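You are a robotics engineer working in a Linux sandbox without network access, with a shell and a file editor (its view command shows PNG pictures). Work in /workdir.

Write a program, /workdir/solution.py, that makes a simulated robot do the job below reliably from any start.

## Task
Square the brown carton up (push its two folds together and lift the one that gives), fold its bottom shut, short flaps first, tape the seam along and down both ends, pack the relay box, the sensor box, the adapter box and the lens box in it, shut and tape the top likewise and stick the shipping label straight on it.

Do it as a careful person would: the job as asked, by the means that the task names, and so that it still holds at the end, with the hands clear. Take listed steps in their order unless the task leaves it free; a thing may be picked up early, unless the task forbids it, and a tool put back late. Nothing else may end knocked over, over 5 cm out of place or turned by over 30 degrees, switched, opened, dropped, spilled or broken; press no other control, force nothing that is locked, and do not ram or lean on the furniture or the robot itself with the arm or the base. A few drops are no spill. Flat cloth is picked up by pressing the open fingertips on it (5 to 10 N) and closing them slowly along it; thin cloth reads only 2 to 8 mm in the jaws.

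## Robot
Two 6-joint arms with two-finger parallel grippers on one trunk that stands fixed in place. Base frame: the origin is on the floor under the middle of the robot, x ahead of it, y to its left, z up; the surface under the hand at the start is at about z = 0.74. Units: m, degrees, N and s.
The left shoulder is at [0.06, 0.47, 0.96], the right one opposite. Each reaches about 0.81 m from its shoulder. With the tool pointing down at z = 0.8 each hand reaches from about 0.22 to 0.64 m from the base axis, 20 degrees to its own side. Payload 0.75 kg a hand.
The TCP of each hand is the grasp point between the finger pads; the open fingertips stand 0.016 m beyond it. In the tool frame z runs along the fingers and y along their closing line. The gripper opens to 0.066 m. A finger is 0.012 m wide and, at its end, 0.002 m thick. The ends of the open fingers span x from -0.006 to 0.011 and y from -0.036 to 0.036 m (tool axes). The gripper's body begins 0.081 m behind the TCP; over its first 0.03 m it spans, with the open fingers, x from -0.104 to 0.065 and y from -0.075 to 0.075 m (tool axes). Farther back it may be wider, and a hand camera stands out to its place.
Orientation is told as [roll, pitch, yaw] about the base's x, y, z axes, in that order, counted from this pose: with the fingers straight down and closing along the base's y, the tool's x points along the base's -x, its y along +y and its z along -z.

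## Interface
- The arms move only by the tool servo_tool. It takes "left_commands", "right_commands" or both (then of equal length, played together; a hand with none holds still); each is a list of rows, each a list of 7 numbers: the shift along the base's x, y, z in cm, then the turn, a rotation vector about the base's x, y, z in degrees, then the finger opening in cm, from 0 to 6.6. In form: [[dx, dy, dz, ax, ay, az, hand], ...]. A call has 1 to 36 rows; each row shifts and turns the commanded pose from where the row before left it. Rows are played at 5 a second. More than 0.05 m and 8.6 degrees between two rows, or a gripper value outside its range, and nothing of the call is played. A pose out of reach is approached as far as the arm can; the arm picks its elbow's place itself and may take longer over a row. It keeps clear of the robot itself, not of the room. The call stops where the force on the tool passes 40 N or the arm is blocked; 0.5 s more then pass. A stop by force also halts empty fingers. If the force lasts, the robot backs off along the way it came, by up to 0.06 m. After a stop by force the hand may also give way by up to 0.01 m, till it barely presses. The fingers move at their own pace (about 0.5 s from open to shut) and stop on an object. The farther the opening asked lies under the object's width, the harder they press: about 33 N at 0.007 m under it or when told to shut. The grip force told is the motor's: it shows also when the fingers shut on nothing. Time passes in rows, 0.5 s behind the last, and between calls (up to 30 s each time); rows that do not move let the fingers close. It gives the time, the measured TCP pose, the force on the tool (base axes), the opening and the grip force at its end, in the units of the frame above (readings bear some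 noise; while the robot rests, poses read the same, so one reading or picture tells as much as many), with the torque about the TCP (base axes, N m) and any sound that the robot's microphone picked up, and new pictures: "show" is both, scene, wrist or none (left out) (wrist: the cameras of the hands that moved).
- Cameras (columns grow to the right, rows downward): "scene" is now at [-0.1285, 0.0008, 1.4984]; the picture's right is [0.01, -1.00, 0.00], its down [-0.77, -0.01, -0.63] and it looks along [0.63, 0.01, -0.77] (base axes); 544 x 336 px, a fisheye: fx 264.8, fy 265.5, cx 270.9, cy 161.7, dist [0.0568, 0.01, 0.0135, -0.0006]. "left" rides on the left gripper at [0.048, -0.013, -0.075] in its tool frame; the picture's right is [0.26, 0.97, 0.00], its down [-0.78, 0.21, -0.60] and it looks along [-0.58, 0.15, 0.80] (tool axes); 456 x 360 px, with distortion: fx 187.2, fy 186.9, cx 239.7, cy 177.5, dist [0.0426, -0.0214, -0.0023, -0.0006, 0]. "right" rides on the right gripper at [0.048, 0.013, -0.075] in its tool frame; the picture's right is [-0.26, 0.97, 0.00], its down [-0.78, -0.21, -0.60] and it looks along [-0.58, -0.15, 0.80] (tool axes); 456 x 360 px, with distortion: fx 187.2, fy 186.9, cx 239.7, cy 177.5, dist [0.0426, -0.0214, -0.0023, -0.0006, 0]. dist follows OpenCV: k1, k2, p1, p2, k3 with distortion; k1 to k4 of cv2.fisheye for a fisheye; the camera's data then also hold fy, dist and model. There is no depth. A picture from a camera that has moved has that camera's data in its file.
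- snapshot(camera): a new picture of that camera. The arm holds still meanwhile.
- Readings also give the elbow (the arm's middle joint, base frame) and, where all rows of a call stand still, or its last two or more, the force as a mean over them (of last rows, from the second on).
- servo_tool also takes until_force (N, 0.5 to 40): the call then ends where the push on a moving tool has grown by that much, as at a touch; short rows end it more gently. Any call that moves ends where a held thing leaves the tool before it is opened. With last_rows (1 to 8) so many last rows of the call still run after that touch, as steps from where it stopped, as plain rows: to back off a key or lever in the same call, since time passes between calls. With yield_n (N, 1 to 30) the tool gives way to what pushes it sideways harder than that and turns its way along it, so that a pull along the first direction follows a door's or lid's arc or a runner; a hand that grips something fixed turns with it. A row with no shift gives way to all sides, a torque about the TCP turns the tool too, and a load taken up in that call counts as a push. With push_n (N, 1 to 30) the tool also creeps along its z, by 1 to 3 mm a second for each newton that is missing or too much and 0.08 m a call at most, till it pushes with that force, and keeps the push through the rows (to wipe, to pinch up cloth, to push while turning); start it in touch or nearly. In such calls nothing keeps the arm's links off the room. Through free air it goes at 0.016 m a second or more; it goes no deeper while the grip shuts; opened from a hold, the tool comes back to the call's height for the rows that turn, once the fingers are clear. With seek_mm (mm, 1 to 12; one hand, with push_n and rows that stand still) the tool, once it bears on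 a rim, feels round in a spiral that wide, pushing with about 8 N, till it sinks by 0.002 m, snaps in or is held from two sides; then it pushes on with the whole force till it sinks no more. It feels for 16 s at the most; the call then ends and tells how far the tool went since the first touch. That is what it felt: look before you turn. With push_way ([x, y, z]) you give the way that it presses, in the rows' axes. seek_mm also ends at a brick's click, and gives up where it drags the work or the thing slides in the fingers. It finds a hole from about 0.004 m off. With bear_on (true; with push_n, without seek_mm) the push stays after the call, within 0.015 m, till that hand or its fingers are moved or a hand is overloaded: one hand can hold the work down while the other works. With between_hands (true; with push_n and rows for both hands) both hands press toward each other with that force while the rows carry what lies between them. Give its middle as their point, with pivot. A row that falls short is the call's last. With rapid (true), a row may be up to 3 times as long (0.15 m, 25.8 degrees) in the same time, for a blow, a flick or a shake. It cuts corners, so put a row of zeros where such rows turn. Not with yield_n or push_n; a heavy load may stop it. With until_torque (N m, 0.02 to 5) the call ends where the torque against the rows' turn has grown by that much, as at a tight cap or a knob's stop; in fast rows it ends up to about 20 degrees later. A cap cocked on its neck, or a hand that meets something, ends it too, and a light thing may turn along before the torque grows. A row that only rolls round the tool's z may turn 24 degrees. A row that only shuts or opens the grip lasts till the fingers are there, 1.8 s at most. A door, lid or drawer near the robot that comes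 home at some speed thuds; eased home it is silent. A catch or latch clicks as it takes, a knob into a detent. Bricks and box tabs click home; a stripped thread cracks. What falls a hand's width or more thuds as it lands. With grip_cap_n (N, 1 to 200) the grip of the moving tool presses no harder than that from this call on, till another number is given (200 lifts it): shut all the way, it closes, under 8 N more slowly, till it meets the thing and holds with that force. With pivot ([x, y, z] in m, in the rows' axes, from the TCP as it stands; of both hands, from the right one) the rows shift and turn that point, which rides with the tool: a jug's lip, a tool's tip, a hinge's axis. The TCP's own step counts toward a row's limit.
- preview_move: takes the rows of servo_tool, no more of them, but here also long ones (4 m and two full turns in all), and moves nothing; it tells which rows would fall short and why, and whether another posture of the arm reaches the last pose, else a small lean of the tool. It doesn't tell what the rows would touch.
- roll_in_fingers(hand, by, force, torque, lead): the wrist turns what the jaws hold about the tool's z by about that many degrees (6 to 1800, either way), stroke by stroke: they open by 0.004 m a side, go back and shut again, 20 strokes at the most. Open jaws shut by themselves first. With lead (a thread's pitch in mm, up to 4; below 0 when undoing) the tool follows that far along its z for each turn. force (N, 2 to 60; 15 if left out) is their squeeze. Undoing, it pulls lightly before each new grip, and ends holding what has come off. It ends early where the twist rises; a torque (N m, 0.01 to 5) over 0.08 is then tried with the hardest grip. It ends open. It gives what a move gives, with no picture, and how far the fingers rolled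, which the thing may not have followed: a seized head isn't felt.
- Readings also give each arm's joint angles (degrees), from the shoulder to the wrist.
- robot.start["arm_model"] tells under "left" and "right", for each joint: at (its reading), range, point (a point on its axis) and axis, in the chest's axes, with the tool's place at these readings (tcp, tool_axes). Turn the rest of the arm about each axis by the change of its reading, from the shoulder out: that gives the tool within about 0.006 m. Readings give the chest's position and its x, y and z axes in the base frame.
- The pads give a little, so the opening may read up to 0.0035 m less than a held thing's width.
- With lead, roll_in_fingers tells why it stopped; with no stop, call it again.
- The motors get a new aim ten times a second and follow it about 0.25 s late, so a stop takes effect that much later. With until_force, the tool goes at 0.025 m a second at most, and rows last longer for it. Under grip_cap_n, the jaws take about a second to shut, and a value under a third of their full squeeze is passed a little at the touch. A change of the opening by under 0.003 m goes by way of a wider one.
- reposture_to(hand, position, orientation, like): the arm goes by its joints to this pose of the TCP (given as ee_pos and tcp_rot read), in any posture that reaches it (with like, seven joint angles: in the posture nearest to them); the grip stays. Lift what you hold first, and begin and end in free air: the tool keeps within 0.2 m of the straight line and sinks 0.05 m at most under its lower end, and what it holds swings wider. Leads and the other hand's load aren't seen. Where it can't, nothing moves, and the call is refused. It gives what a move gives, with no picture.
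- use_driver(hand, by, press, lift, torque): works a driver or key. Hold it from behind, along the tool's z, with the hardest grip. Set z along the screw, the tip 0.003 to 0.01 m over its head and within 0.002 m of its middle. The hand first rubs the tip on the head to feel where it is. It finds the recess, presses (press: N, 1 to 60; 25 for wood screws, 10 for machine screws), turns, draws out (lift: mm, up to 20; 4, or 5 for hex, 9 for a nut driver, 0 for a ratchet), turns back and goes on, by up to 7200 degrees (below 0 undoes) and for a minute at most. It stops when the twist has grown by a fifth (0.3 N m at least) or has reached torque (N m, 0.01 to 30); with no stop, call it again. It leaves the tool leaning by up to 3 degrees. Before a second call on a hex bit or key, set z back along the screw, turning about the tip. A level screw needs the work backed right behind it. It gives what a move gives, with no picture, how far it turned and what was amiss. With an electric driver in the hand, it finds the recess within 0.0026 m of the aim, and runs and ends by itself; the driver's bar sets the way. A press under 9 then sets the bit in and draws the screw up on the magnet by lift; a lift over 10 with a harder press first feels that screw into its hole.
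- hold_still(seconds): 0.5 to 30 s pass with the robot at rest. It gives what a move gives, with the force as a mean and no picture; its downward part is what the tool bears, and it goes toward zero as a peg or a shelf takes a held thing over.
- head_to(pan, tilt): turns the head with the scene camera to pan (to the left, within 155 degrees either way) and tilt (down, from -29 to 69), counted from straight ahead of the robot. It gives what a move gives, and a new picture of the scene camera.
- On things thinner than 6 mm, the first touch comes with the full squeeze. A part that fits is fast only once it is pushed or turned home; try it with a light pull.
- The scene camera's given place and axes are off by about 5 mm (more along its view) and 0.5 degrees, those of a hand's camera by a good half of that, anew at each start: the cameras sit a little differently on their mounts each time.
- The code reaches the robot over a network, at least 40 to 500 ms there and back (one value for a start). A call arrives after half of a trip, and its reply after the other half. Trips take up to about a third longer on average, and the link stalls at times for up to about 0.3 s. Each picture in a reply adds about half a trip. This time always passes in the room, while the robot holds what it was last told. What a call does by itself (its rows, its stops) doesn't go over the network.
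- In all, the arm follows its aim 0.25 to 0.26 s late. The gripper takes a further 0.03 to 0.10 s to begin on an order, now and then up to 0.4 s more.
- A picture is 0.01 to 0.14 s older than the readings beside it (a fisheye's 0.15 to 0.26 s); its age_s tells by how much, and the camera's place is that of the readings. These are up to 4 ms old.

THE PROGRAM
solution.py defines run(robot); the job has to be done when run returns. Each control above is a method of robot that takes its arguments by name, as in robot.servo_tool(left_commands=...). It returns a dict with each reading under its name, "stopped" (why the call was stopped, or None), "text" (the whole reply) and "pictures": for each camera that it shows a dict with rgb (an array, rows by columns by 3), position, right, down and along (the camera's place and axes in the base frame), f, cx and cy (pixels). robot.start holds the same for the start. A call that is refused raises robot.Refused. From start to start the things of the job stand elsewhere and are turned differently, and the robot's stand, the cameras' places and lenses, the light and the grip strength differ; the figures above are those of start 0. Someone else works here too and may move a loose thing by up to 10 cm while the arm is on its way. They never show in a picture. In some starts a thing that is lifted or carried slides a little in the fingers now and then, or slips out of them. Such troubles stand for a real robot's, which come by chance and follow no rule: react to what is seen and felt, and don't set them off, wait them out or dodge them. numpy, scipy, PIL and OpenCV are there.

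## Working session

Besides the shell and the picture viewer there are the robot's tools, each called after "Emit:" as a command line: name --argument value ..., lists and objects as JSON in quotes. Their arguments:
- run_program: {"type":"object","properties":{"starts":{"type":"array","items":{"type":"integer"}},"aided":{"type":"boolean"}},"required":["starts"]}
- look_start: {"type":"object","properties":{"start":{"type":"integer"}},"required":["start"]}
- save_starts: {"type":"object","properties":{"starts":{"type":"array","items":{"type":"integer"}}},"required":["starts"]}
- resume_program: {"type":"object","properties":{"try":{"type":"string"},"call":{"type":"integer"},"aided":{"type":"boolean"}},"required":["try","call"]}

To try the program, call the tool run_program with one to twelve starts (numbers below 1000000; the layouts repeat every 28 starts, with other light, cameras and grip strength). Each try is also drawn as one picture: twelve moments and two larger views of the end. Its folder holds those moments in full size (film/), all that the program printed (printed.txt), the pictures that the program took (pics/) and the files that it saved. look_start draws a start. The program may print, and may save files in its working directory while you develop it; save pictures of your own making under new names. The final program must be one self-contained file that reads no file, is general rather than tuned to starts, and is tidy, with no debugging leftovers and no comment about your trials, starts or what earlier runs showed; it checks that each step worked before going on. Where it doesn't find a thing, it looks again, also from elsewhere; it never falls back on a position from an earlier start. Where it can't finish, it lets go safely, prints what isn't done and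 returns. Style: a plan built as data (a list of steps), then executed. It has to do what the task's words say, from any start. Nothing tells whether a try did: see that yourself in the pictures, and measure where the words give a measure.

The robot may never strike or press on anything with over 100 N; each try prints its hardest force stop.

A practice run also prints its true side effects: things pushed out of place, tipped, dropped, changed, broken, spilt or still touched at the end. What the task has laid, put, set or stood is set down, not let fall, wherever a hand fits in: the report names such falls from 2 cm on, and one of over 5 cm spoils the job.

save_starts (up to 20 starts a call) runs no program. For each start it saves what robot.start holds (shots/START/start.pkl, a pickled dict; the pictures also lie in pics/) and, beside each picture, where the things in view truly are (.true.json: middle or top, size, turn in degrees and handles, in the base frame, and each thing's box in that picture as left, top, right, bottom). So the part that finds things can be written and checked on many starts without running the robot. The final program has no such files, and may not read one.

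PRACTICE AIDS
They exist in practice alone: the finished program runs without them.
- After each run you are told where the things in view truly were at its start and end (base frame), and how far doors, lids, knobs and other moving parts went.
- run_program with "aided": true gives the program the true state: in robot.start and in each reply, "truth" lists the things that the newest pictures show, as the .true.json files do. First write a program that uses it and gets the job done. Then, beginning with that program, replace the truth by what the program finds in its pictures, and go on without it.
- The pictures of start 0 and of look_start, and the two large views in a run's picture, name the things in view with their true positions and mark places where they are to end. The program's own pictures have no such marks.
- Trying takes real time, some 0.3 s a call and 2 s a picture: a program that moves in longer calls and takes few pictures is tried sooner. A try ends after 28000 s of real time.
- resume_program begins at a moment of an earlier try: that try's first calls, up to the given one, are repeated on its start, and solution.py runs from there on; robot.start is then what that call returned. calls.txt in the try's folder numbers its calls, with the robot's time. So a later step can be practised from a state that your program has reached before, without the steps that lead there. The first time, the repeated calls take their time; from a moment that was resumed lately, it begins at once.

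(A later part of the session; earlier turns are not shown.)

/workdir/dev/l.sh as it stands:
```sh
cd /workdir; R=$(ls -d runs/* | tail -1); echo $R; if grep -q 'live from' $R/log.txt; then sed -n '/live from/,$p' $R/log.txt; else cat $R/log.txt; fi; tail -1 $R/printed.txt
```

```bash
cd /workdir; cat dev/m.py; cat dev/p6.py; ls
```

```text
def run(robot):
    robot=Rec(robot,'035_start22',143)
    b=Bot(robot)
    square(b,robot)
    C=stand(b)
    F=top_frame(b)
    short_flaps(b,F)
    long_flaps(b,F)
    G=gun_pose(b)
    take_gun(b,G)
    F=top_frame(b)
    K=ready_gun(b,F)
    seal(b,F,K)
    put_gun(b,G)
    F=top_frame(b)
    b.go(dict(right=shifted(b.goal['right'],Z*.12)))
    flip(b,F)
    spread(b,up_frame(b))
    pack(b,'relay');pack(b,'sensor');stage(b,'lens',(.34,.215));stage(b,'adapter',(.47,.215));pack(b,'adapter');pack(b,'lens')
def flip(b,F,goal=(.36,-.02),yaw=6):
    C0=F@pose([0,0,-.0505],np.column_stack([Y,X,-Z]));a0=np.degrees(np.arctan2(F[1,0],F[0,0]))
    def Cat(s,lift):
        R=rot(Z,(yaw-a0)*s)@rot(C0[:3,0],SG*180*s)@C0[:3,:3];C=pose(C0[:3,3]*(1-s)+s*np.r_[goal,0],R)
        C[2,3]+=.74+lift-at(C,[[a*.1085,c*.0785,d] for a in(-1,1) for c in(-1,1) for d in(-.054,.1255)])[:,2].min();return C
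    def W(s,lift,gap,**k):
        C=Cat(s,lift);t=TL*np.interp(s,[0,1],(42,-42))
        f=C[:3,0]*(8 if gap<0 else 0);gap=max(gap,-.001)
        return dict(left=squeeze_pose('left',C,.028,PH,t,gap),right=squeeze_pose('right',C,.028,PH,t,gap),fl=-f,fr=f,**k)
    w=W(0,0,.025)
    b.repo('left',shifted(w['left'],Z*.1),like=LK[0]);b.repo('right',shifted(w['right'],Z*.1),like=LK[1])
    b.go(dict(**w,gl=.045,gr=0),W(0,0,.003,step=.01),W(0,0,-.008,n=4))
    b.rep('left');b.rep('right');b.tr(names=['c inside'])
    b.go(W(0,.03,-.008,step=.015),*[W(s,.03+.1*s,-.008) for s in np.linspace(0,.5,10)[1:]]);b.rep('left');b.rep('right');b.tr(names=['c','c inside'])
    b.go(*[W(s,.03+.1*(1-s),-.008) for s in np.linspace(.5,1,10)[1:]]);b.rep('left');b.rep('right');b.tr(names=['c','c inside'])
    b.go(W(1,.008,-.008,step=.015),W(1,-.001,-.008,step=.005),W(1,-.001,.004,n=3),W(1,.01,.035),W(1,.16,.05))
    b.rep('left');b.rep('right');b.tr()
SG,PH,TL=1,-90,1
LK=[33,31,110,95,47,-134],[22,27,119,90,53,-140]
def spread(b,F):
    def L(al,off=-.0055,dz=0,**k):
        a=np.radians(al);w={}
        for h in HANDS:
            s=-SIDE[h];d=np.array([-s*np.sin(a),0,np.cos(a)]);n=np.array([s*np.cos(a),0,np.sin(a)])
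            w[h]=F@pose(np.array([s*.075,0,dz])+.052*d+off*n,axes([0,s*.55,-.83],x=s*Y))
        return dict(**w,**k)
    w=L(0,-.025,.08)
    b.repo('left',shifted(w['left'],Y*.1),like=[35,10,90,0,80,135]);b.repo('right',shifted(w['right'],-Y*.1),like=[35,10,90,0,80,95])
    b.go(L(0,-.025,.08,gl=0,gr=0),L(0,-.025),L(0,step=.008),*[L(a) for a in np.linspace(0,-75,9)[1:]]);b.rep('left');b.rep('right');b.tr()
    b.go(L(-50),L(-25,-.015),L(-20,-.03),L(-20,-.03,.07))
    b.go(dict(left=shifted(b.goal['left'],Y*.15),right=shifted(b.goal['right'],-Y*.2-X*.1)));b.tr()

def up_frame(b,dry=(.36,-.02,6)):
    T=b.tr(names=['c']);c=None
    if DRY: return pose([*dry[:2],.848],rot(Z,dry[2]))
    for p,q in(('c','c back wall'),('c left wall','c right wall'),('c left top flap','c right top flap')):
        if p in T and q in T: c=(np.array(T[p]['centre'])+T[q]['centre'])/2;break
    a=(T['c']['yaw']+180)%180-90
    if c is None: c=np.array(T['c']['centre'])+rot(Z,a)@X*.07675*np.sign(.38-T['c']['centre'][0])
    print('frame',c,a)
    return pose([c[0],c[1],.848],rot(Z,a))
SIZE={'relay':(.1,.056,.03),'sensor':(.095,.05,.032),'adapter':(.075,.054,.034),'lens':(.06,.048,.045)}
SLOT={'relay':(-1,-.04),'sensor':(1,-.044),'adapter':(1,.052),'lens':(-1,.054)}
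def box_pose(b,n):
    t=b.tr(names=[n])[n+' box'];return pose([*t['centre'][:2],.74],rot(Z,t['yaw']))
SH=np.array([.06,.47,.96])
def stretch(T): return np.linalg.norm(at(T,[0,0,-.216])-SH)
def within(T,lim=.59):
    ax=np.cross(Z,SH-T[:3,3])
    for a in range(0,60,2):
        U=turned(T,T[:3,3],ax,a)
        if stretch(U)<lim: break
    return U
def posture(A,T):
    return min((A.ik(T,np.array([30,20,90,0,70,r],float),100) for r in(-120,0,120)),key=lambda r:(r[1]>.001 or abs(r[0][5])>168,abs(r[0][5]-A.aim[5])))
def pick(b,T,w):
    U=within(shifted(T,Z*.2));b.swing('left',U,like=posture(b.L,U)[0])
    b.go(dict(left=within(shifted(T,Z*.045),.603),gl=.066),dict(left=T,step=.015),dict(gl=w-.012,n=4));b.rep('left','pick')
    b.go(dict(left=within(shifted(T,Z*.05),.603)),dict(left=U))
def stage(b,n,S):
    l,w,h=SIZE[n];B=box_pose(b,n);o=[]
    for f in(0,180):
        for p in(0,10,20,30,40,48):
            for r in(-16,-8,0,8,16):
                for m in(-14,-7,0,7,14):
                    T=B@pose([0,0,h-.016],rot(Z,f+m)@rot(X,r)@rot(Y,-p)@DOWN);o.append((max(stretch(T),.585)*3000+p*.2+abs(r)+abs(m),f,p,r,m,T))
    _,f,p,r,m,T=min(o,key=lambda v:v[0]);print('stage',n,f,p,r,m,stretch(T))
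    pick(b,T,w);P=pose([*S,.74+h-.016],rot(Z,0)@rot(Y,-p)@DOWN)
    U=shifted(P,Z*.15);b.swing('left',U,like=posture(b.L,U)[0])
    b.go(dict(left=shifted(P,Z*.015)),dict(left=P,step=.005),dict(gl=.066,n=3),dict(left=U));b.tr(names=[n])
    if DRY: STAGED[n]=pose([*S,.74])
STAGED={}
def pack(b,n):
    l,w,h=SIZE[n];A=b.L;row,y=SLOT[n]
    g=pose([.006*(y>0),0,h-.014],rot(Y,9)@DOWN)
    B=STAGED[n] if n in STAGED else box_pose(b,n)
    F=up_frame(b)
    P=F@turned(pose([row*(.01+w/2),y,-.101],rot(Z,-90*np.sign(y))),np.array([row*.01,0,-.101]),Y,-row*TILT)@g
    qP=posture(A,P)[0]
    def cost(T):
        q,e=posture(A,T);return (e>.001 or abs(q[5])>168 or stretch(T)>.595,abs(q[5]-qP[5]))
    pick(b,min((B@pose(R=rot(Z,f))@g for f in(0,180)),key=cost),w)
    U=within(shifted(P,Z*.19-F[:3,0]*row*.012));M=within(shifted(P,Z*.1-F[:3,0]*row*.008),.6);N=shifted(P,Z*.035-F[:3,0]*row*.002)
    b.swing('left',U,like=qP);b.snap('left')
    b.go(dict(left=M),dict(left=N),dict(left=shifted(P,Z*.001),step=.008));b.rep('left','set');b.tr(names=[n,'c']);b.snap('left')
    b.go(dict(gl=w+.006,n=3),dict(left=N,step=.015),dict(left=M),dict(left=U));b.tr(names=['box','c']);b.snap('left')
TILT=13
__pycache__
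dev
pics
runs
shots
solution.py
start0
view
```

Emit:
resume_program --try "035_start22" --call 143 --aided true

```text
start 22: the program crashed; ended at 276 s after 33 calls; force stops 4, the hardest at 52 N; side effects: ship sensor on the floor; ship carton is still touched; ship carton back bottom is still touched; ship relay is still touched; picture: runs/036_start22/film.png
truly, at the start (base frame, m): brown carton middle [0.41, 0.03, 0.742], turned -90.0 degrees; relay box middle [0.47, 0.22, 0.755], turned 3.0 degrees; brown carton inside top [0.365, 0.03, 0.818], turned -90.0 degrees; sensor box middle [0.335, 0.22, 0.756], turned -2.0 degrees; adapter box middle [0.605, 0.08, 0.757], turned -86.0 degrees; lens box middle [0.595, 0.21, 0.762], turned -5.0 degrees; shipping label middle [0.635, -0.115, 0.815], turned -90.0 degrees; brown carton back bottom flap middle [0.321, -0.12, 0.751], turned to 0.0 degrees (shut 90.0, open 0.0); brown carton back wall middle [0.41, -0.12, 0.751], turned to 178.0 degrees (shut 90.0, open 0.0); brown carton front bottom flap middle [0.321, 0.03, 0.742], turned to 0.0 degrees (shut 90.0, open 0.0); brown carton left bottom flap middle [0.325, 0.06, 0.748], turned to 0.0 degrees (shut 90.0, open 0.0); brown carton back top flap middle [0.499, -0.12, 0.751], turned to 0.0 degrees (shut 90.0, open 0.0); brown carton left wall middle [0.41, 0.06, 0.748], turned to 2.0 degrees (shut 90.0, open 0.0); brown carton front top flap middle [0.499, 0.03, 0.742], turned to 0.0 degrees (shut 90.0, open 0.0); brown carton left top flap middle [0.495, 0.06, 0.748], turned to 0.0 degrees (shut 90.0, open 0.0); red tape gun middle [0.459, -0.313, 0.769], turned 5.0 degrees
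truly, at the end (base frame, m): brown carton middle [0.219, 0.232, 0.733], turned -102.0 degrees; relay box middle [0.205, 0.229, 0.812], turned 90.0 degrees; brown carton inside top [0.264, 0.251, 0.807], turned -102.0 degrees; adapter box middle [0.605, 0.08, 0.757], turned -86.0 degrees; lens box middle [0.595, 0.21, 0.762], turned -5.0 degrees; shipping label middle [0.635, -0.115, 0.815], turned -90.0 degrees; brown carton right bottom flap middle [0.25, 0.192, 0.831], turned to 90.3 degrees (shut 90.0, open 0.0); brown carton front bottom flap middle [0.228, 0.253, 0.793], turned to 89.6 degrees (shut 90.0, open 0.0); brown carton back bottom flap middle [0.296, 0.26, 0.829], turned to 90.3 degrees (shut 90.0, open 0.0); brown carton right wall middle [0.266, 0.138, 0.808], turned to 92.4 degrees (shut 90.0, open 0.0); brown carton back wall middle [0.353, 0.241, 0.808], turned to 87.6 degrees (shut 90.0, open 0.0); brown carton right top flap middle [0.289, 0.082, 0.772], turned to -66.6 degrees (shut 90.0, open 0.0); brown carton back top flap middle [0.414, 0.214, 0.771], turned to -61.6 degrees (shut 90.0, open 0.0)
truly, parts that move: brown carton back bottom flap turns from 90 (shut) to 0 (open) degrees: 0 at the start, 0 to 90.4 on the way, 90.3 at the end; brown carton back wall turns from 90 (shut) to 0 (open) degrees: 178 at the start, 87.6 to 178 on the way, 87.6 at the end; brown carton front bottom flap turns from 90 (shut) to 0 (open) degrees: 0 at the start, 0 to 90.3 on the way, 89.6 at the end; brown carton left bottom flap turns from 90 (shut) to 0 (open) degrees: 0 at the start, 0 to 90 on the way, 89.7 at the end; brown carton back top flap turns from 90 (shut) to 0 (open) degrees: 0 at the start, -66.4 to 0 on the way, -61.6 at the end;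 brown carton left wall turns from 90 (shut) to 0 (open) degrees: 2 at the start, 2 to 92.4 on the way, 92.4 at the end; brown carton front top flap turns from 90 (shut) to 0 (open) degrees: 0 at the start, -1 to 2.5 on the way, -1 at the end; brown carton left top flap turns from 90 (shut) to 0 (open) degrees: 0 at the start, 0 to 1.4 on the way, 1.4 at the end
Traceback (most recent call last):
  File "solution.py", line 629, in run
    pack(b,'relay');pack(b,'sensor');stage(b,'lens',(.34,.215));stage(b,'adapter',(.47,.215));pack(b,'adapter');pack(b,'lens')
                    ~~~~^^^^^^^^^^^^
  File "solution.py", line 599, in pack
    B=STAGED[n] if n in STAGED else box_pose(b,n)
                                    ~~~~~~~~^^^^^
  File "solution.py", line 568, in box_pose
    t=b.tr(names=[n])[n+' box'];return pose([*t['centre'][:2],.74],rot(Z,t['yaw']))
      ~~~~~~~~~~~~~~~^^^^^^^^^^
KeyError: 'sensor box'
```

```bash
cd /workdir; sh dev/l.sh | tail -70; ls runs/036_start22 runs/036_start22/pics | head -60
```

```text
runs/036_start22
------- live from here
   T#143 
frame [ 0.389 -0.056  0.911] 6.0
  ! 147 ['stopped in row 5 (left hand): the force on the tool passed its limit at 49 N (the readings are from after the stop); the commanded pose is now the measured one']
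 #147 l 392,76,908 d 0.0,0.0,0.0 r 0.0,0.0,0.0 F -0,2,6 gap 45.1 q 37,17,112,80,33,-113 dq 0.0,0.0,0.0,0.0,0.0,0.0
 #147 r 398,-196,853 d 0.0,0.0,0.0 r 0.0,0.0,0.0 F -2,0,-8 gap 0.0 q 18,22,113,63,55,-121 dq 0.0,0.0,0.0,0.0,0.0,0.0
   T#148 c inside:[0.332, 0.241, 0.912] y-93 tNone
  ! 149 ['the left wrist leant on something, up to 45 N', 'hardest press of base, trunk or arm so far: 45 N', 'stopped in row 31 (left hand): the arm was blocked (hand on something outside); the commanded pose is now the measured one']
 #149 l 354,68,939 d 0.0,0.0,0.0 r 0.0,0.0,0.0 F 9,2,9 gap 45.1 q 34,28,124,127,75,-79 dq 0.0,0.0,0.0,0.0,0.0,0.0
 #149 r 354,-143,921 d 0.0,0.0,0.0 r 0.0,0.0,0.0 F -7,0,-1 gap 0.0 q 19,30,120,97,83,-69 dq 0.0,0.0,0.0,0.0,0.0,0.0
   T#150 c:[0.173, 0.23, 0.839] y-91 t79 c inside:[0.24, 0.235, 0.897] y-91 tNone
  ! 151 ['the left wrist leant on something, up to 46 N', 'hardest press of base, trunk or arm so far: 45 N', 'stopped in row 4 (left hand): the arm was blocked (hand on something outside); the commanded pose is now the measured one']
 #151 l 370,75,946 d 0.0,0.0,0.0 r 0.0,0.0,0.0 F 2,1,3 gap 45.1 q 34,27,125,131,75,-73 dq 0.0,0.0,0.0,0.0,0.0,0.0
 #151 r 356,-142,917 d 0.0,0.0,0.0 r 0.0,0.0,0.0 F -6,0,-2 gap 0.0 q 20,30,122,101,82,-64 dq 0.0,0.0,0.0,0.0,0.0,0.0
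   T#152 c:[0.173, 0.23, 0.837] y-91 t76 c inside:[0.237, 0.236, 0.899] y-91 tNone
  ! 153 ['the left wrist leant on something, up to 24 N', 'hardest press of base, trunk or arm so far: 45 N', 'stopped in row 8 (left hand): the force on the tool passed its limit at 40 N (the readings are from after the stop); the commanded pose is now the measured one']
 #153 l 395,90,948 d 0.0,0.0,0.0 r 0.0,0.0,0.0 F -1,2,5 gap 45.1 q 35,19,129,141,58,-54 dq 0.0,0.0,0.0,0.0,0.0,0.0
 #153 r 362,-135,900 d 0.0,0.0,0.0 r 0.0,0.0,0.0 F -4,-0,4 gap 0.0 q 23,24,126,104,67,-37 dq 0.0,0.0,0.0,0.0,0.0,0.0
   T#154 c:[0.173, 0.23, 0.838] y-93 t63 bbF:90 bw:90 fbF:90 lbF:90 lw:90 rbF:90 rtF:0 rw:90
   T#155 c:[0.173, 0.23, 0.838] y-93 t63
frame [0.2415 0.2295 0.873 ] -3.0
  ! 156 ['hardest press of base, trunk or arm so far: 45 N']
  ! 157 ['hardest press of base, trunk or arm so far: 45 N']
  IK right call 158 way 0 0.0 [ 67.  57.  16.  11.  75. 160.]
  ! 158 ["left hand out of reach, approached as far as the arm can: row 18 (row 18: the arm would meet the robot's body; short by 0.004 m and 0.0 degrees)", 'hardest press of base, trunk or arm so far: 45 N']
 #158 l 120,236,871 d 2.4,0.5,4.6 r -0.1,-0.1,-0.0 F 2,2,8 gap 0.0 q 59,-29,161,45,25,109 dq 1.0,1.0,0.6,2.0,-1.5,-1.5
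 #158 r 353,188,927 d -11.7,-35.2,60.2 r 5.5,-3.4,-1.1 F -8,-15,6 gap 0.0 q 62,61,22,14,60,152 dq 0.2,-0.0,0.9,-0.2,-0.7,0.1
   T#159 c:[0.216, 0.228, 0.856] y-94 t85 bbF:90 bw:88 fbF:90 ftF:-1 lbF:90 lw:92 rbF:90 rtF:-3 rw:92
  IK right call 160 way 0 0.0666 [ 63.  60.  23.  13.  61. 154.]
  ! 160 ['hardest press of base, trunk or arm so far: 45 N']
  IK right call 161 way 0 0.02 [ 68.  55.  23.  11.  70. 160.]
  ! 161 ['hardest press of base, trunk or arm so far: 45 N']
   T#162 c:[0.187, 0.243, 0.809] y-98 t65 bbF:90 bw:88 fbF:90 lbF:90 lw:92 rbF:90 rtF:-0 rw:92
   T#163 relay box:[0.47, 0.22, 0.755] y3 t0
   T#164 c:[0.187, 0.243, 0.809] y-98 t65
frame [0.257 0.246 0.841] -8.0
  ! 165 ['hardest press of base, trunk or arm so far: 45 N']
  ! 166 ['hardest press of base, trunk or arm so far: 45 N']
pick #166 l 470,219,758 d 0.2,-0.5,1.6 r 0.1,0.2,0.1 F -9,5,7 gap 55.7 q 29,46,76,5,66,30 dq -0.0,-0.1,0.5,0.0,-0.6,-0.2
  ! 167 ['hardest press of base, trunk or arm so far: 45 N']
  ! 168 ['hardest press of base, trunk or arm so far: 45 N']
  ! 170 ['hardest press of base, trunk or arm so far: 45 N', 'stopped in row 8 (left hand): the force on the tool passed its limit at 44 N (the readings are from after the stop); the commanded pose is now the measured one']
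set #170 l 228,206,847 d 0.0,0.0,0.0 r 0.0,0.0,0.0 F -3,4,5 gap 58.2 q 47,6,126,20,53,117 dq 0.0,0.0,0.0,0.0,0.0,0.0
   T#171 relay box:[0.23, 0.205, 0.855] y86 t18
  ! 173 ['hardest press of base, trunk or arm so far: 45 N', 'stopped in row 6 (left hand): the force on the tool passed its limit at 52 N (the readings are from after the stop); the commanded pose is now the measured one']
   T#174 adapter box:[0.605, 0.08, 0.757] y-86 t0 lens box:[0.595, 0.21, 0.762] y-5 t0 relay box:[0.205, 0.229, 0.812] y90 t38
   T#176 
KeyError: 'sensor box'
runs/036_start22:
calls.txt
film
film.png
log.txt
pics
printed.txt
rec.pkl
solution.py

runs/036_start22/pics:
182_scene.json
182_scene.png
187_scene.json
187_scene.png
189_scene.json
189_scene.png
191_scene.json
191_scene.png
193_scene.json
193_scene.png
194_scene.json
194_scene.png
198_scene.json
198_scene.png
201_scene.json
201_scene.png
202_scene.json
202_scene.png
203_scene.json
203_scene.png
208_left.json
208_left.png
211_scene.json
211_scene.png
212_left.json
212_left.png
214_scene.json
214_scene.png
215_left.json
215_left.png
216_scene.json
216_scene.png
```

View /workdir/runs/036_start22/film.png

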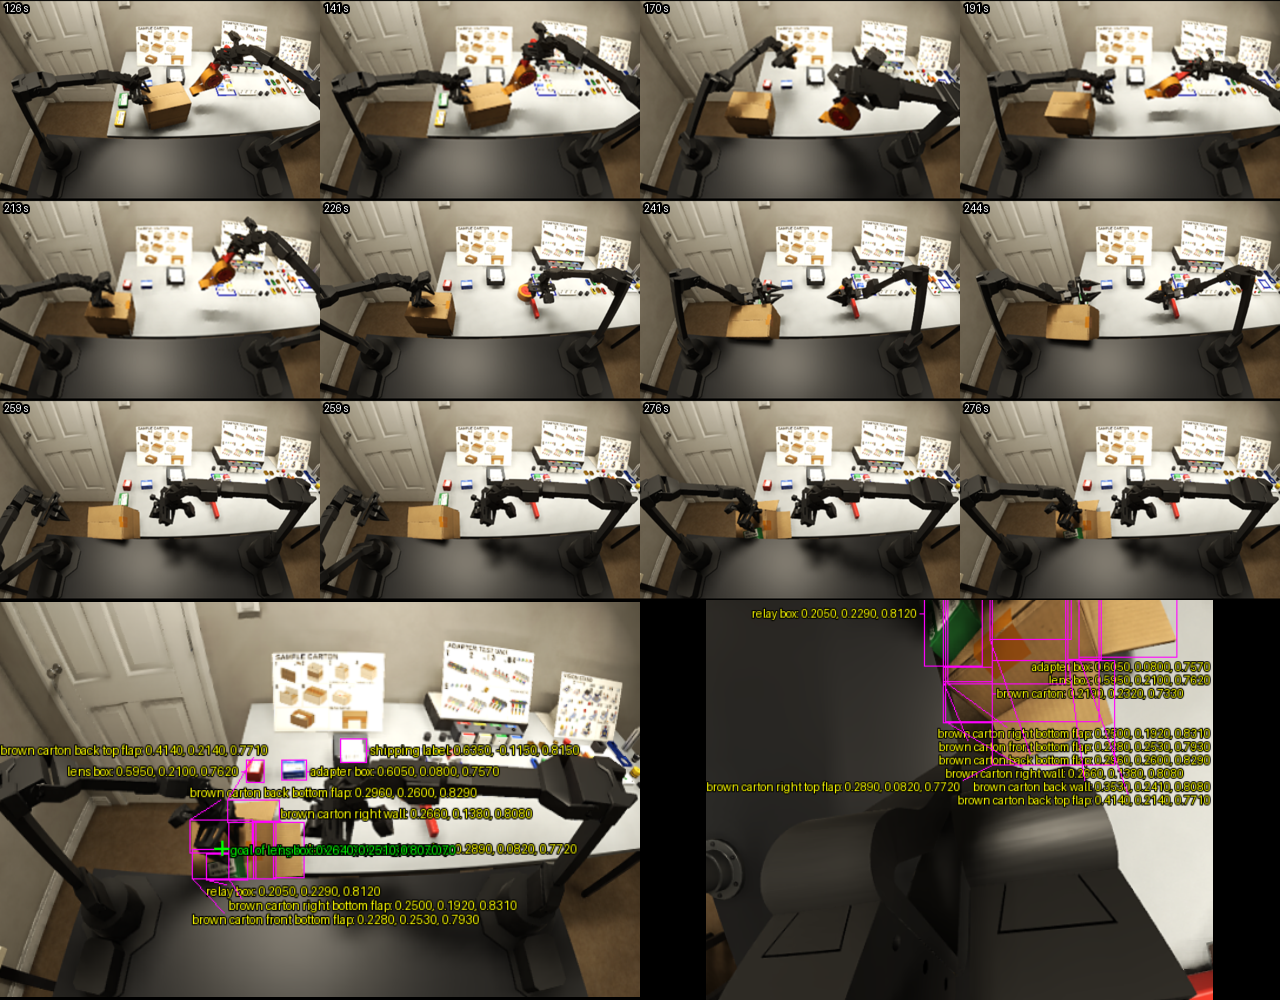

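```bash
cd /workdir; sed -n '85,150p' runs/035_start22/calls.txt | cut -c1-200; echo; head -5 runs/036_start22/calls.txt | cut -c1-200; sed -n '100,150p' runs/036_start22/calls.txt | cut -c1-200; cat dev/x.py
```

```text
85 143.3 s snapshot
86 146.1 s servo_tool
87 149.3 s servo_tool
88 149.4 s snapshot
89 151.0 s servo_tool
90 151.0 s snapshot
91 154.4 s servo_tool
92 154.5 s snapshot
93 158.5 s servo_tool
94 164.0 s servo_tool
95 164.0 s snapshot
96 165.8 s servo_tool
97 165.9 s snapshot
98 170.0 s servo_tool
99 175.4 s servo_tool
100 175.5 s snapshot
101 177.1 s servo_tool
102 177.3 s snapshot
103 180.6 s servo_tool
104 182.4 s servo_tool
105 182.4 s snapshot
106 183.6 s servo_tool
107 183.7 s snapshot
108 184.9 s servo_tool
109 184.9 s snapshot
110 186.1 s servo_tool
111 186.2 s snapshot
112 187.4 s servo_tool
113 187.4 s snapshot
114 188.6 s servo_tool
115 188.6 s snapshot
116 191.2 s servo_tool
117 191.3 s snapshot
118 193.9 s servo_tool
119 193.9 s snapshot
120 195.3 s servo_tool
121 195.4 s snapshot
122 197.2 s servo_tool
123 197.2 s snapshot
124 199.0 s servo_tool
125 199.0 s snapshot
126 201.9 s servo_tool
127 205.1 s servo_tool
128 205.1 s snapshot
129 206.7 s servo_tool
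130 206.8 s snapshot
131 207.7 s servo_tool
132 207.8 s snapshot
133 209.0 s servo_tool
134 209.0 s snapshot
135 212.7 s servo_tool
136 219.3 s servo_tool
137 221.3 s servo_tool
138 221.5 s snapshot
139 223.5 s servo_tool
140 223.5 s snapshot
141 225.3 s servo_tool
142 225.4 s snapshot
143 225.4 s snapshot
144 226.8 s servo_tool
145 230.7 s servo_tool
146 232.1 s servo_tool
147 232.1 s snapshot
148 232.2 s snapshot
149 234.0 s reposture_to
150 235.4 s reposture_to

1 1.2 s head_to
2 3.2 s reposture_to
3 5.6 s reposture_to
4 5.6 s snapshot
5 8.2 s servo_tool
100 175.6 s snapshot
101 177.2 s servo_tool
102 177.4 s snapshot
103 180.6 s servo_tool
104 182.4 s servo_tool
105 182.4 s snapshot
106 183.6 s servo_tool
107 183.7 s snapshot
108 184.9 s servo_tool
109 184.9 s snapshot
110 186.1 s servo_tool
111 186.2 s snapshot
112 187.4 s servo_tool
113 187.4 s snapshot
114 188.6 s servo_tool
115 188.6 s snapshot
116 191.2 s servo_tool
117 191.3 s snapshot
118 193.9 s servo_tool
119 193.9 s snapshot
120 195.3 s servo_tool
121 195.4 s snapshot
122 197.2 s servo_tool
123 197.2 s snapshot
124 199.0 s servo_tool
125 199.0 s snapshot
126 201.9 s servo_tool
127 205.1 s servo_tool
128 205.1 s snapshot
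129 206.7 s servo_tool
130 206.8 s snapshot
131 207.7 s servo_tool
132 207.8 s snapshot
133 209.1 s servo_tool
134 209.1 s snapshot
135 212.8 s servo_tool
136 219.4 s servo_tool
137 221.4 s servo_tool
138 221.6 s snapshot
139 223.6 s servo_tool
140 223.6 s snapshot
141 225.4 s servo_tool
142 225.5 s snapshot
143 225.6 s snapshot
144 228.3 s servo_tool
145 229.5 s reposture_to
146 231.4 s reposture_to
147 232.9 s servo_tool
148 232.9 s snapshot
149 239.7 s servo_tool
150 239.7 s snapshot

import json,pickle
np.set_printoptions(precision=4,suppress=True,linewidth=200)
_print=print
_log=[]
def print(*a):
    if not _log: _log.append(open('log.txt','w'))
    _print(*a,file=_log[0],flush=True)
STD=('stops so far','taken','clock','left_','right_','chest','head pan','left joints','right joints','truth')
BOT=[]
DRY=globals().get('DRY',False)
class Bot:
    def __init__(s,robot):
        BOT.append(s)
        s.r=robot;s.st=dict(robot.start);s.n=0;s.said=set()
        if 'arm_model' not in s.st: s.st['arm_model']=MODEL
        s.a={h:Arm(h,s.st) for h in HANDS};s.L=s.a['left'];s.R=s.a['right']
        for h,A in s.a.items():
            A.offset=np.array(OFFS[h]);A.read(s.st);A.aim=A.q.copy()
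        s.goal={h:s.a[h].now.copy() for h in HANDS}
    def up(s,r):
        s.n+=1;s.st.update(r)
        for h in HANDS: s.a[h].read(s.st)
        x=[l[:170] for l in r['text'].split('\n') if l and not l.startswith(STD)]
        if x: print('  !',s.n,x)
        return r
    def go(s,*way,step=.03,ang=5.5,**kw):
        """each way point: dict(left=T,right=T,gl=,gr=,n=,step=)"""
        rows={h:[] for h in HANDS};used=set()
        for way_i,w in enumerate(way):
            n=w.get('n',1)
            f0={h:s.a[h].push for h in HANDS}
            for h in HANDS:
                if h in w or 'g'+h[0] in w: used.add(h)
                if h in w:
                    d,a=apart(s.goal[h],w[h]);n=max(n,int(np.ceil(max(d/w.get('step',step),a/ang))))
            for h in HANDS:
                A=s.a[h];g=w.get('g'+h[0],A.grip)
                for k in range(1,n+1):
                    if h in w:
                        q,e=A.ik(between(s.goal[h],w[h],k/n),A.aim)
                        if (e>.002 or np.abs(q-A.aim).max()>25) and (h,s.n) not in s.said: s.said.add((h,s.n));print('  IK',h,'call',s.n+1,'way',way_i,round(e,4),np.round(q))
                        A.push=f0[h]+(np.array(w.get('f'+h[0],[0,0,0.]))-f0[h])*k/n
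                        rows[h].append(A.row(q,g))
                    else: A.grip=g;rows[h].append([0.]*6+[min(6.6,g*100)])
                if h in w: s.goal[h]=w[h]
        for i in range(0,len(rows['left']),36):
            r=s.up(s.r.servo_tool(**{h+'_commands':rows[h][i:i+36] for h in used},**kw))
            if r['stopped']:
                for h in used:
                    A=s.a[h];A.command=A.reading.copy();A.aim=A.q.copy();A.slip*=0;A.push=np.zeros(3);s.goal[h]=A.now.copy()
                break
        return r
    def repo(s,h,T,like=None,g=None):
        A=s.a[h];q,e=A.ik(T,A.aim if like is None else np.array(like,float),100)
        if e>.002: print('  IK repo',h,e,np.round(q))
        A.slip=np.clip((q-A.aim)/.06,-1,1);A.aim=q;C=A.fk(A.lead(q));A.command=C;s.goal[h]=T;C=C@pose(-TIP)
        return s.up(s.r.reposture_to(hand=h,position=list(map(float,C[:3,3])),orientation=list(map(float,Rotation.from_matrix(C[:3,:3]@DOWN).as_euler('xyz',degrees=True))),like=list(map(float,np.insert(q,2,0)))))
    def swing(s,h,T,like=None,f=(0,0,0),rate=5):
        A=s.a[h];q,e=A.ik(T,A.aim if like is None else np.array(like,float),100);q0=A.aim.copy()
        if e>.002: print('  IK swing',h,e,np.round(q))
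        n=int(np.ceil(np.abs(q-q0).max()/rate/2))+1
        while max(max(d/.035,a/6.5) for d,a in[apart(A.fk(q0+(q-q0)*k/n),A.fk(q0+(q-q0)*(k+1)/n)) for k in range(n)])>1: n+=1
        A.push=np.array(f,float);rows=[A.row(q0+(q-q0)*k/n,A.grip) for k in range(1,n+1)];s.goal[h]=T
        for i in range(0,n,36): r=s.up(s.r.servo_tool(**{h+'_commands':rows[i:i+36]}))
        return r
    def snap(s,c):
        return s.up(s.r.snapshot(camera=c))['pictures'][c]
    def rep(s,h,tag=''):
        A=s.a[h];T=A.now;G=s.goal[h]
        f=lambda v,n=0:','.join(f'{x:.{n}f}' for x in v)
        print(f"{tag} #{s.n} {h[0]} {f(T[:3,3]*1000)} d {f((T-G)[:3,3]*1000,1)} r {f(rotvec(T[:3,:3]@G[:3,:3].T),1)} F {f(A.force)} gap {A.gap*1000:.1f} q {f(A.q)} dq {f(A.aim-A.q,1)}")
    def tr(s,cam='scene',names=None,quiet=False):
        s.snap(cam); T={t['name'].replace('brown carton','c').strip():t for t in s.st.get('truth',[])}
        if DRY:
            for t in json.load(open('/workdir/shots/22/pics/000_scene.true.json'))['things']: T.setdefault(t['name'].replace('brown carton','c').strip(),t)
        out=[]
        for n,t in sorted(T.items()):
            if names is None and (not n.startswith('c') or n=='c inside'): continue
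            if names is not None and not any(k==n or (len(k)>1 and k in n) for k in names): continue
            if 'now' in t: out.append(f"{''.join(w[0] for w in n.split()[1:3])}{'F' if 'flap' in n else ''}:{t['now']:.0f}")
            else: out.append(f"{n}:{t.get('centre',t.get('top'))} y{t['yaw']:.0f} t{t.get('tilt')}")
        if not quiet: print(f'   T#{s.n}',' '.join(out))
        return T
    def state(s): return dict(n=s.n,goal=s.goal,arm={h:{k:getattr(A,k) for k in('slip','aim','command','grip')} for h,A in s.a.items()},model=s.st['arm_model'])
CAMP={'left':np.array([.048,-.013,-.075])-TIP,'right':np.array([.048,.013,-.075])-TIP}
def campose(h,eye,look,up,roll=0):
    R=axes(np.array(look,float)-eye,x=-np.array(up,float))@rot(Z,roll)
    return pose(np.array(eye)-R@CAMP[h],R)
def dn(p,roll=0,pitch=0,yaw=0): return pose(p,rot(Z,yaw)@rot(Y,pitch)@rot(X,roll)@DOWN)
OFFS={'left':[.05,0.1,-.24,.1,.4,.1],'right':[.16,0,.26,-1.73,.18,-2.04]}
class Rec:
    """records all replies; with src, plays those of an earlier try back up to a call"""
    def __init__(s,robot,src=None,upto=0):
        s._r=robot;s.Refused=robot.Refused;s._old=[];s._f=open('rec.pkl','wb');s.start=robot.start
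        if src:
            f=open(f'/workdir/runs/{src}/rec.pkl','rb');s.start=pickle.load(f);s._old=[pickle.load(f) for _ in range(upto)]
        pickle.dump(dict(s.start),s._f)
    def __getattr__(s,name):
        def call(**kw):
            if s._old:
                n,k,r=s._old.pop(0)
                if n!=name or str(k)[:60]!=str(kw)[:60]: print('REPLAY DIFFERS',n,name)
                if not s._old: print('------- live from here')
            else: r=dict(getattr(s._r,name)(**kw))
            pickle.dump((name,kw,r),s._f);s._f.flush();return r
        return call
```

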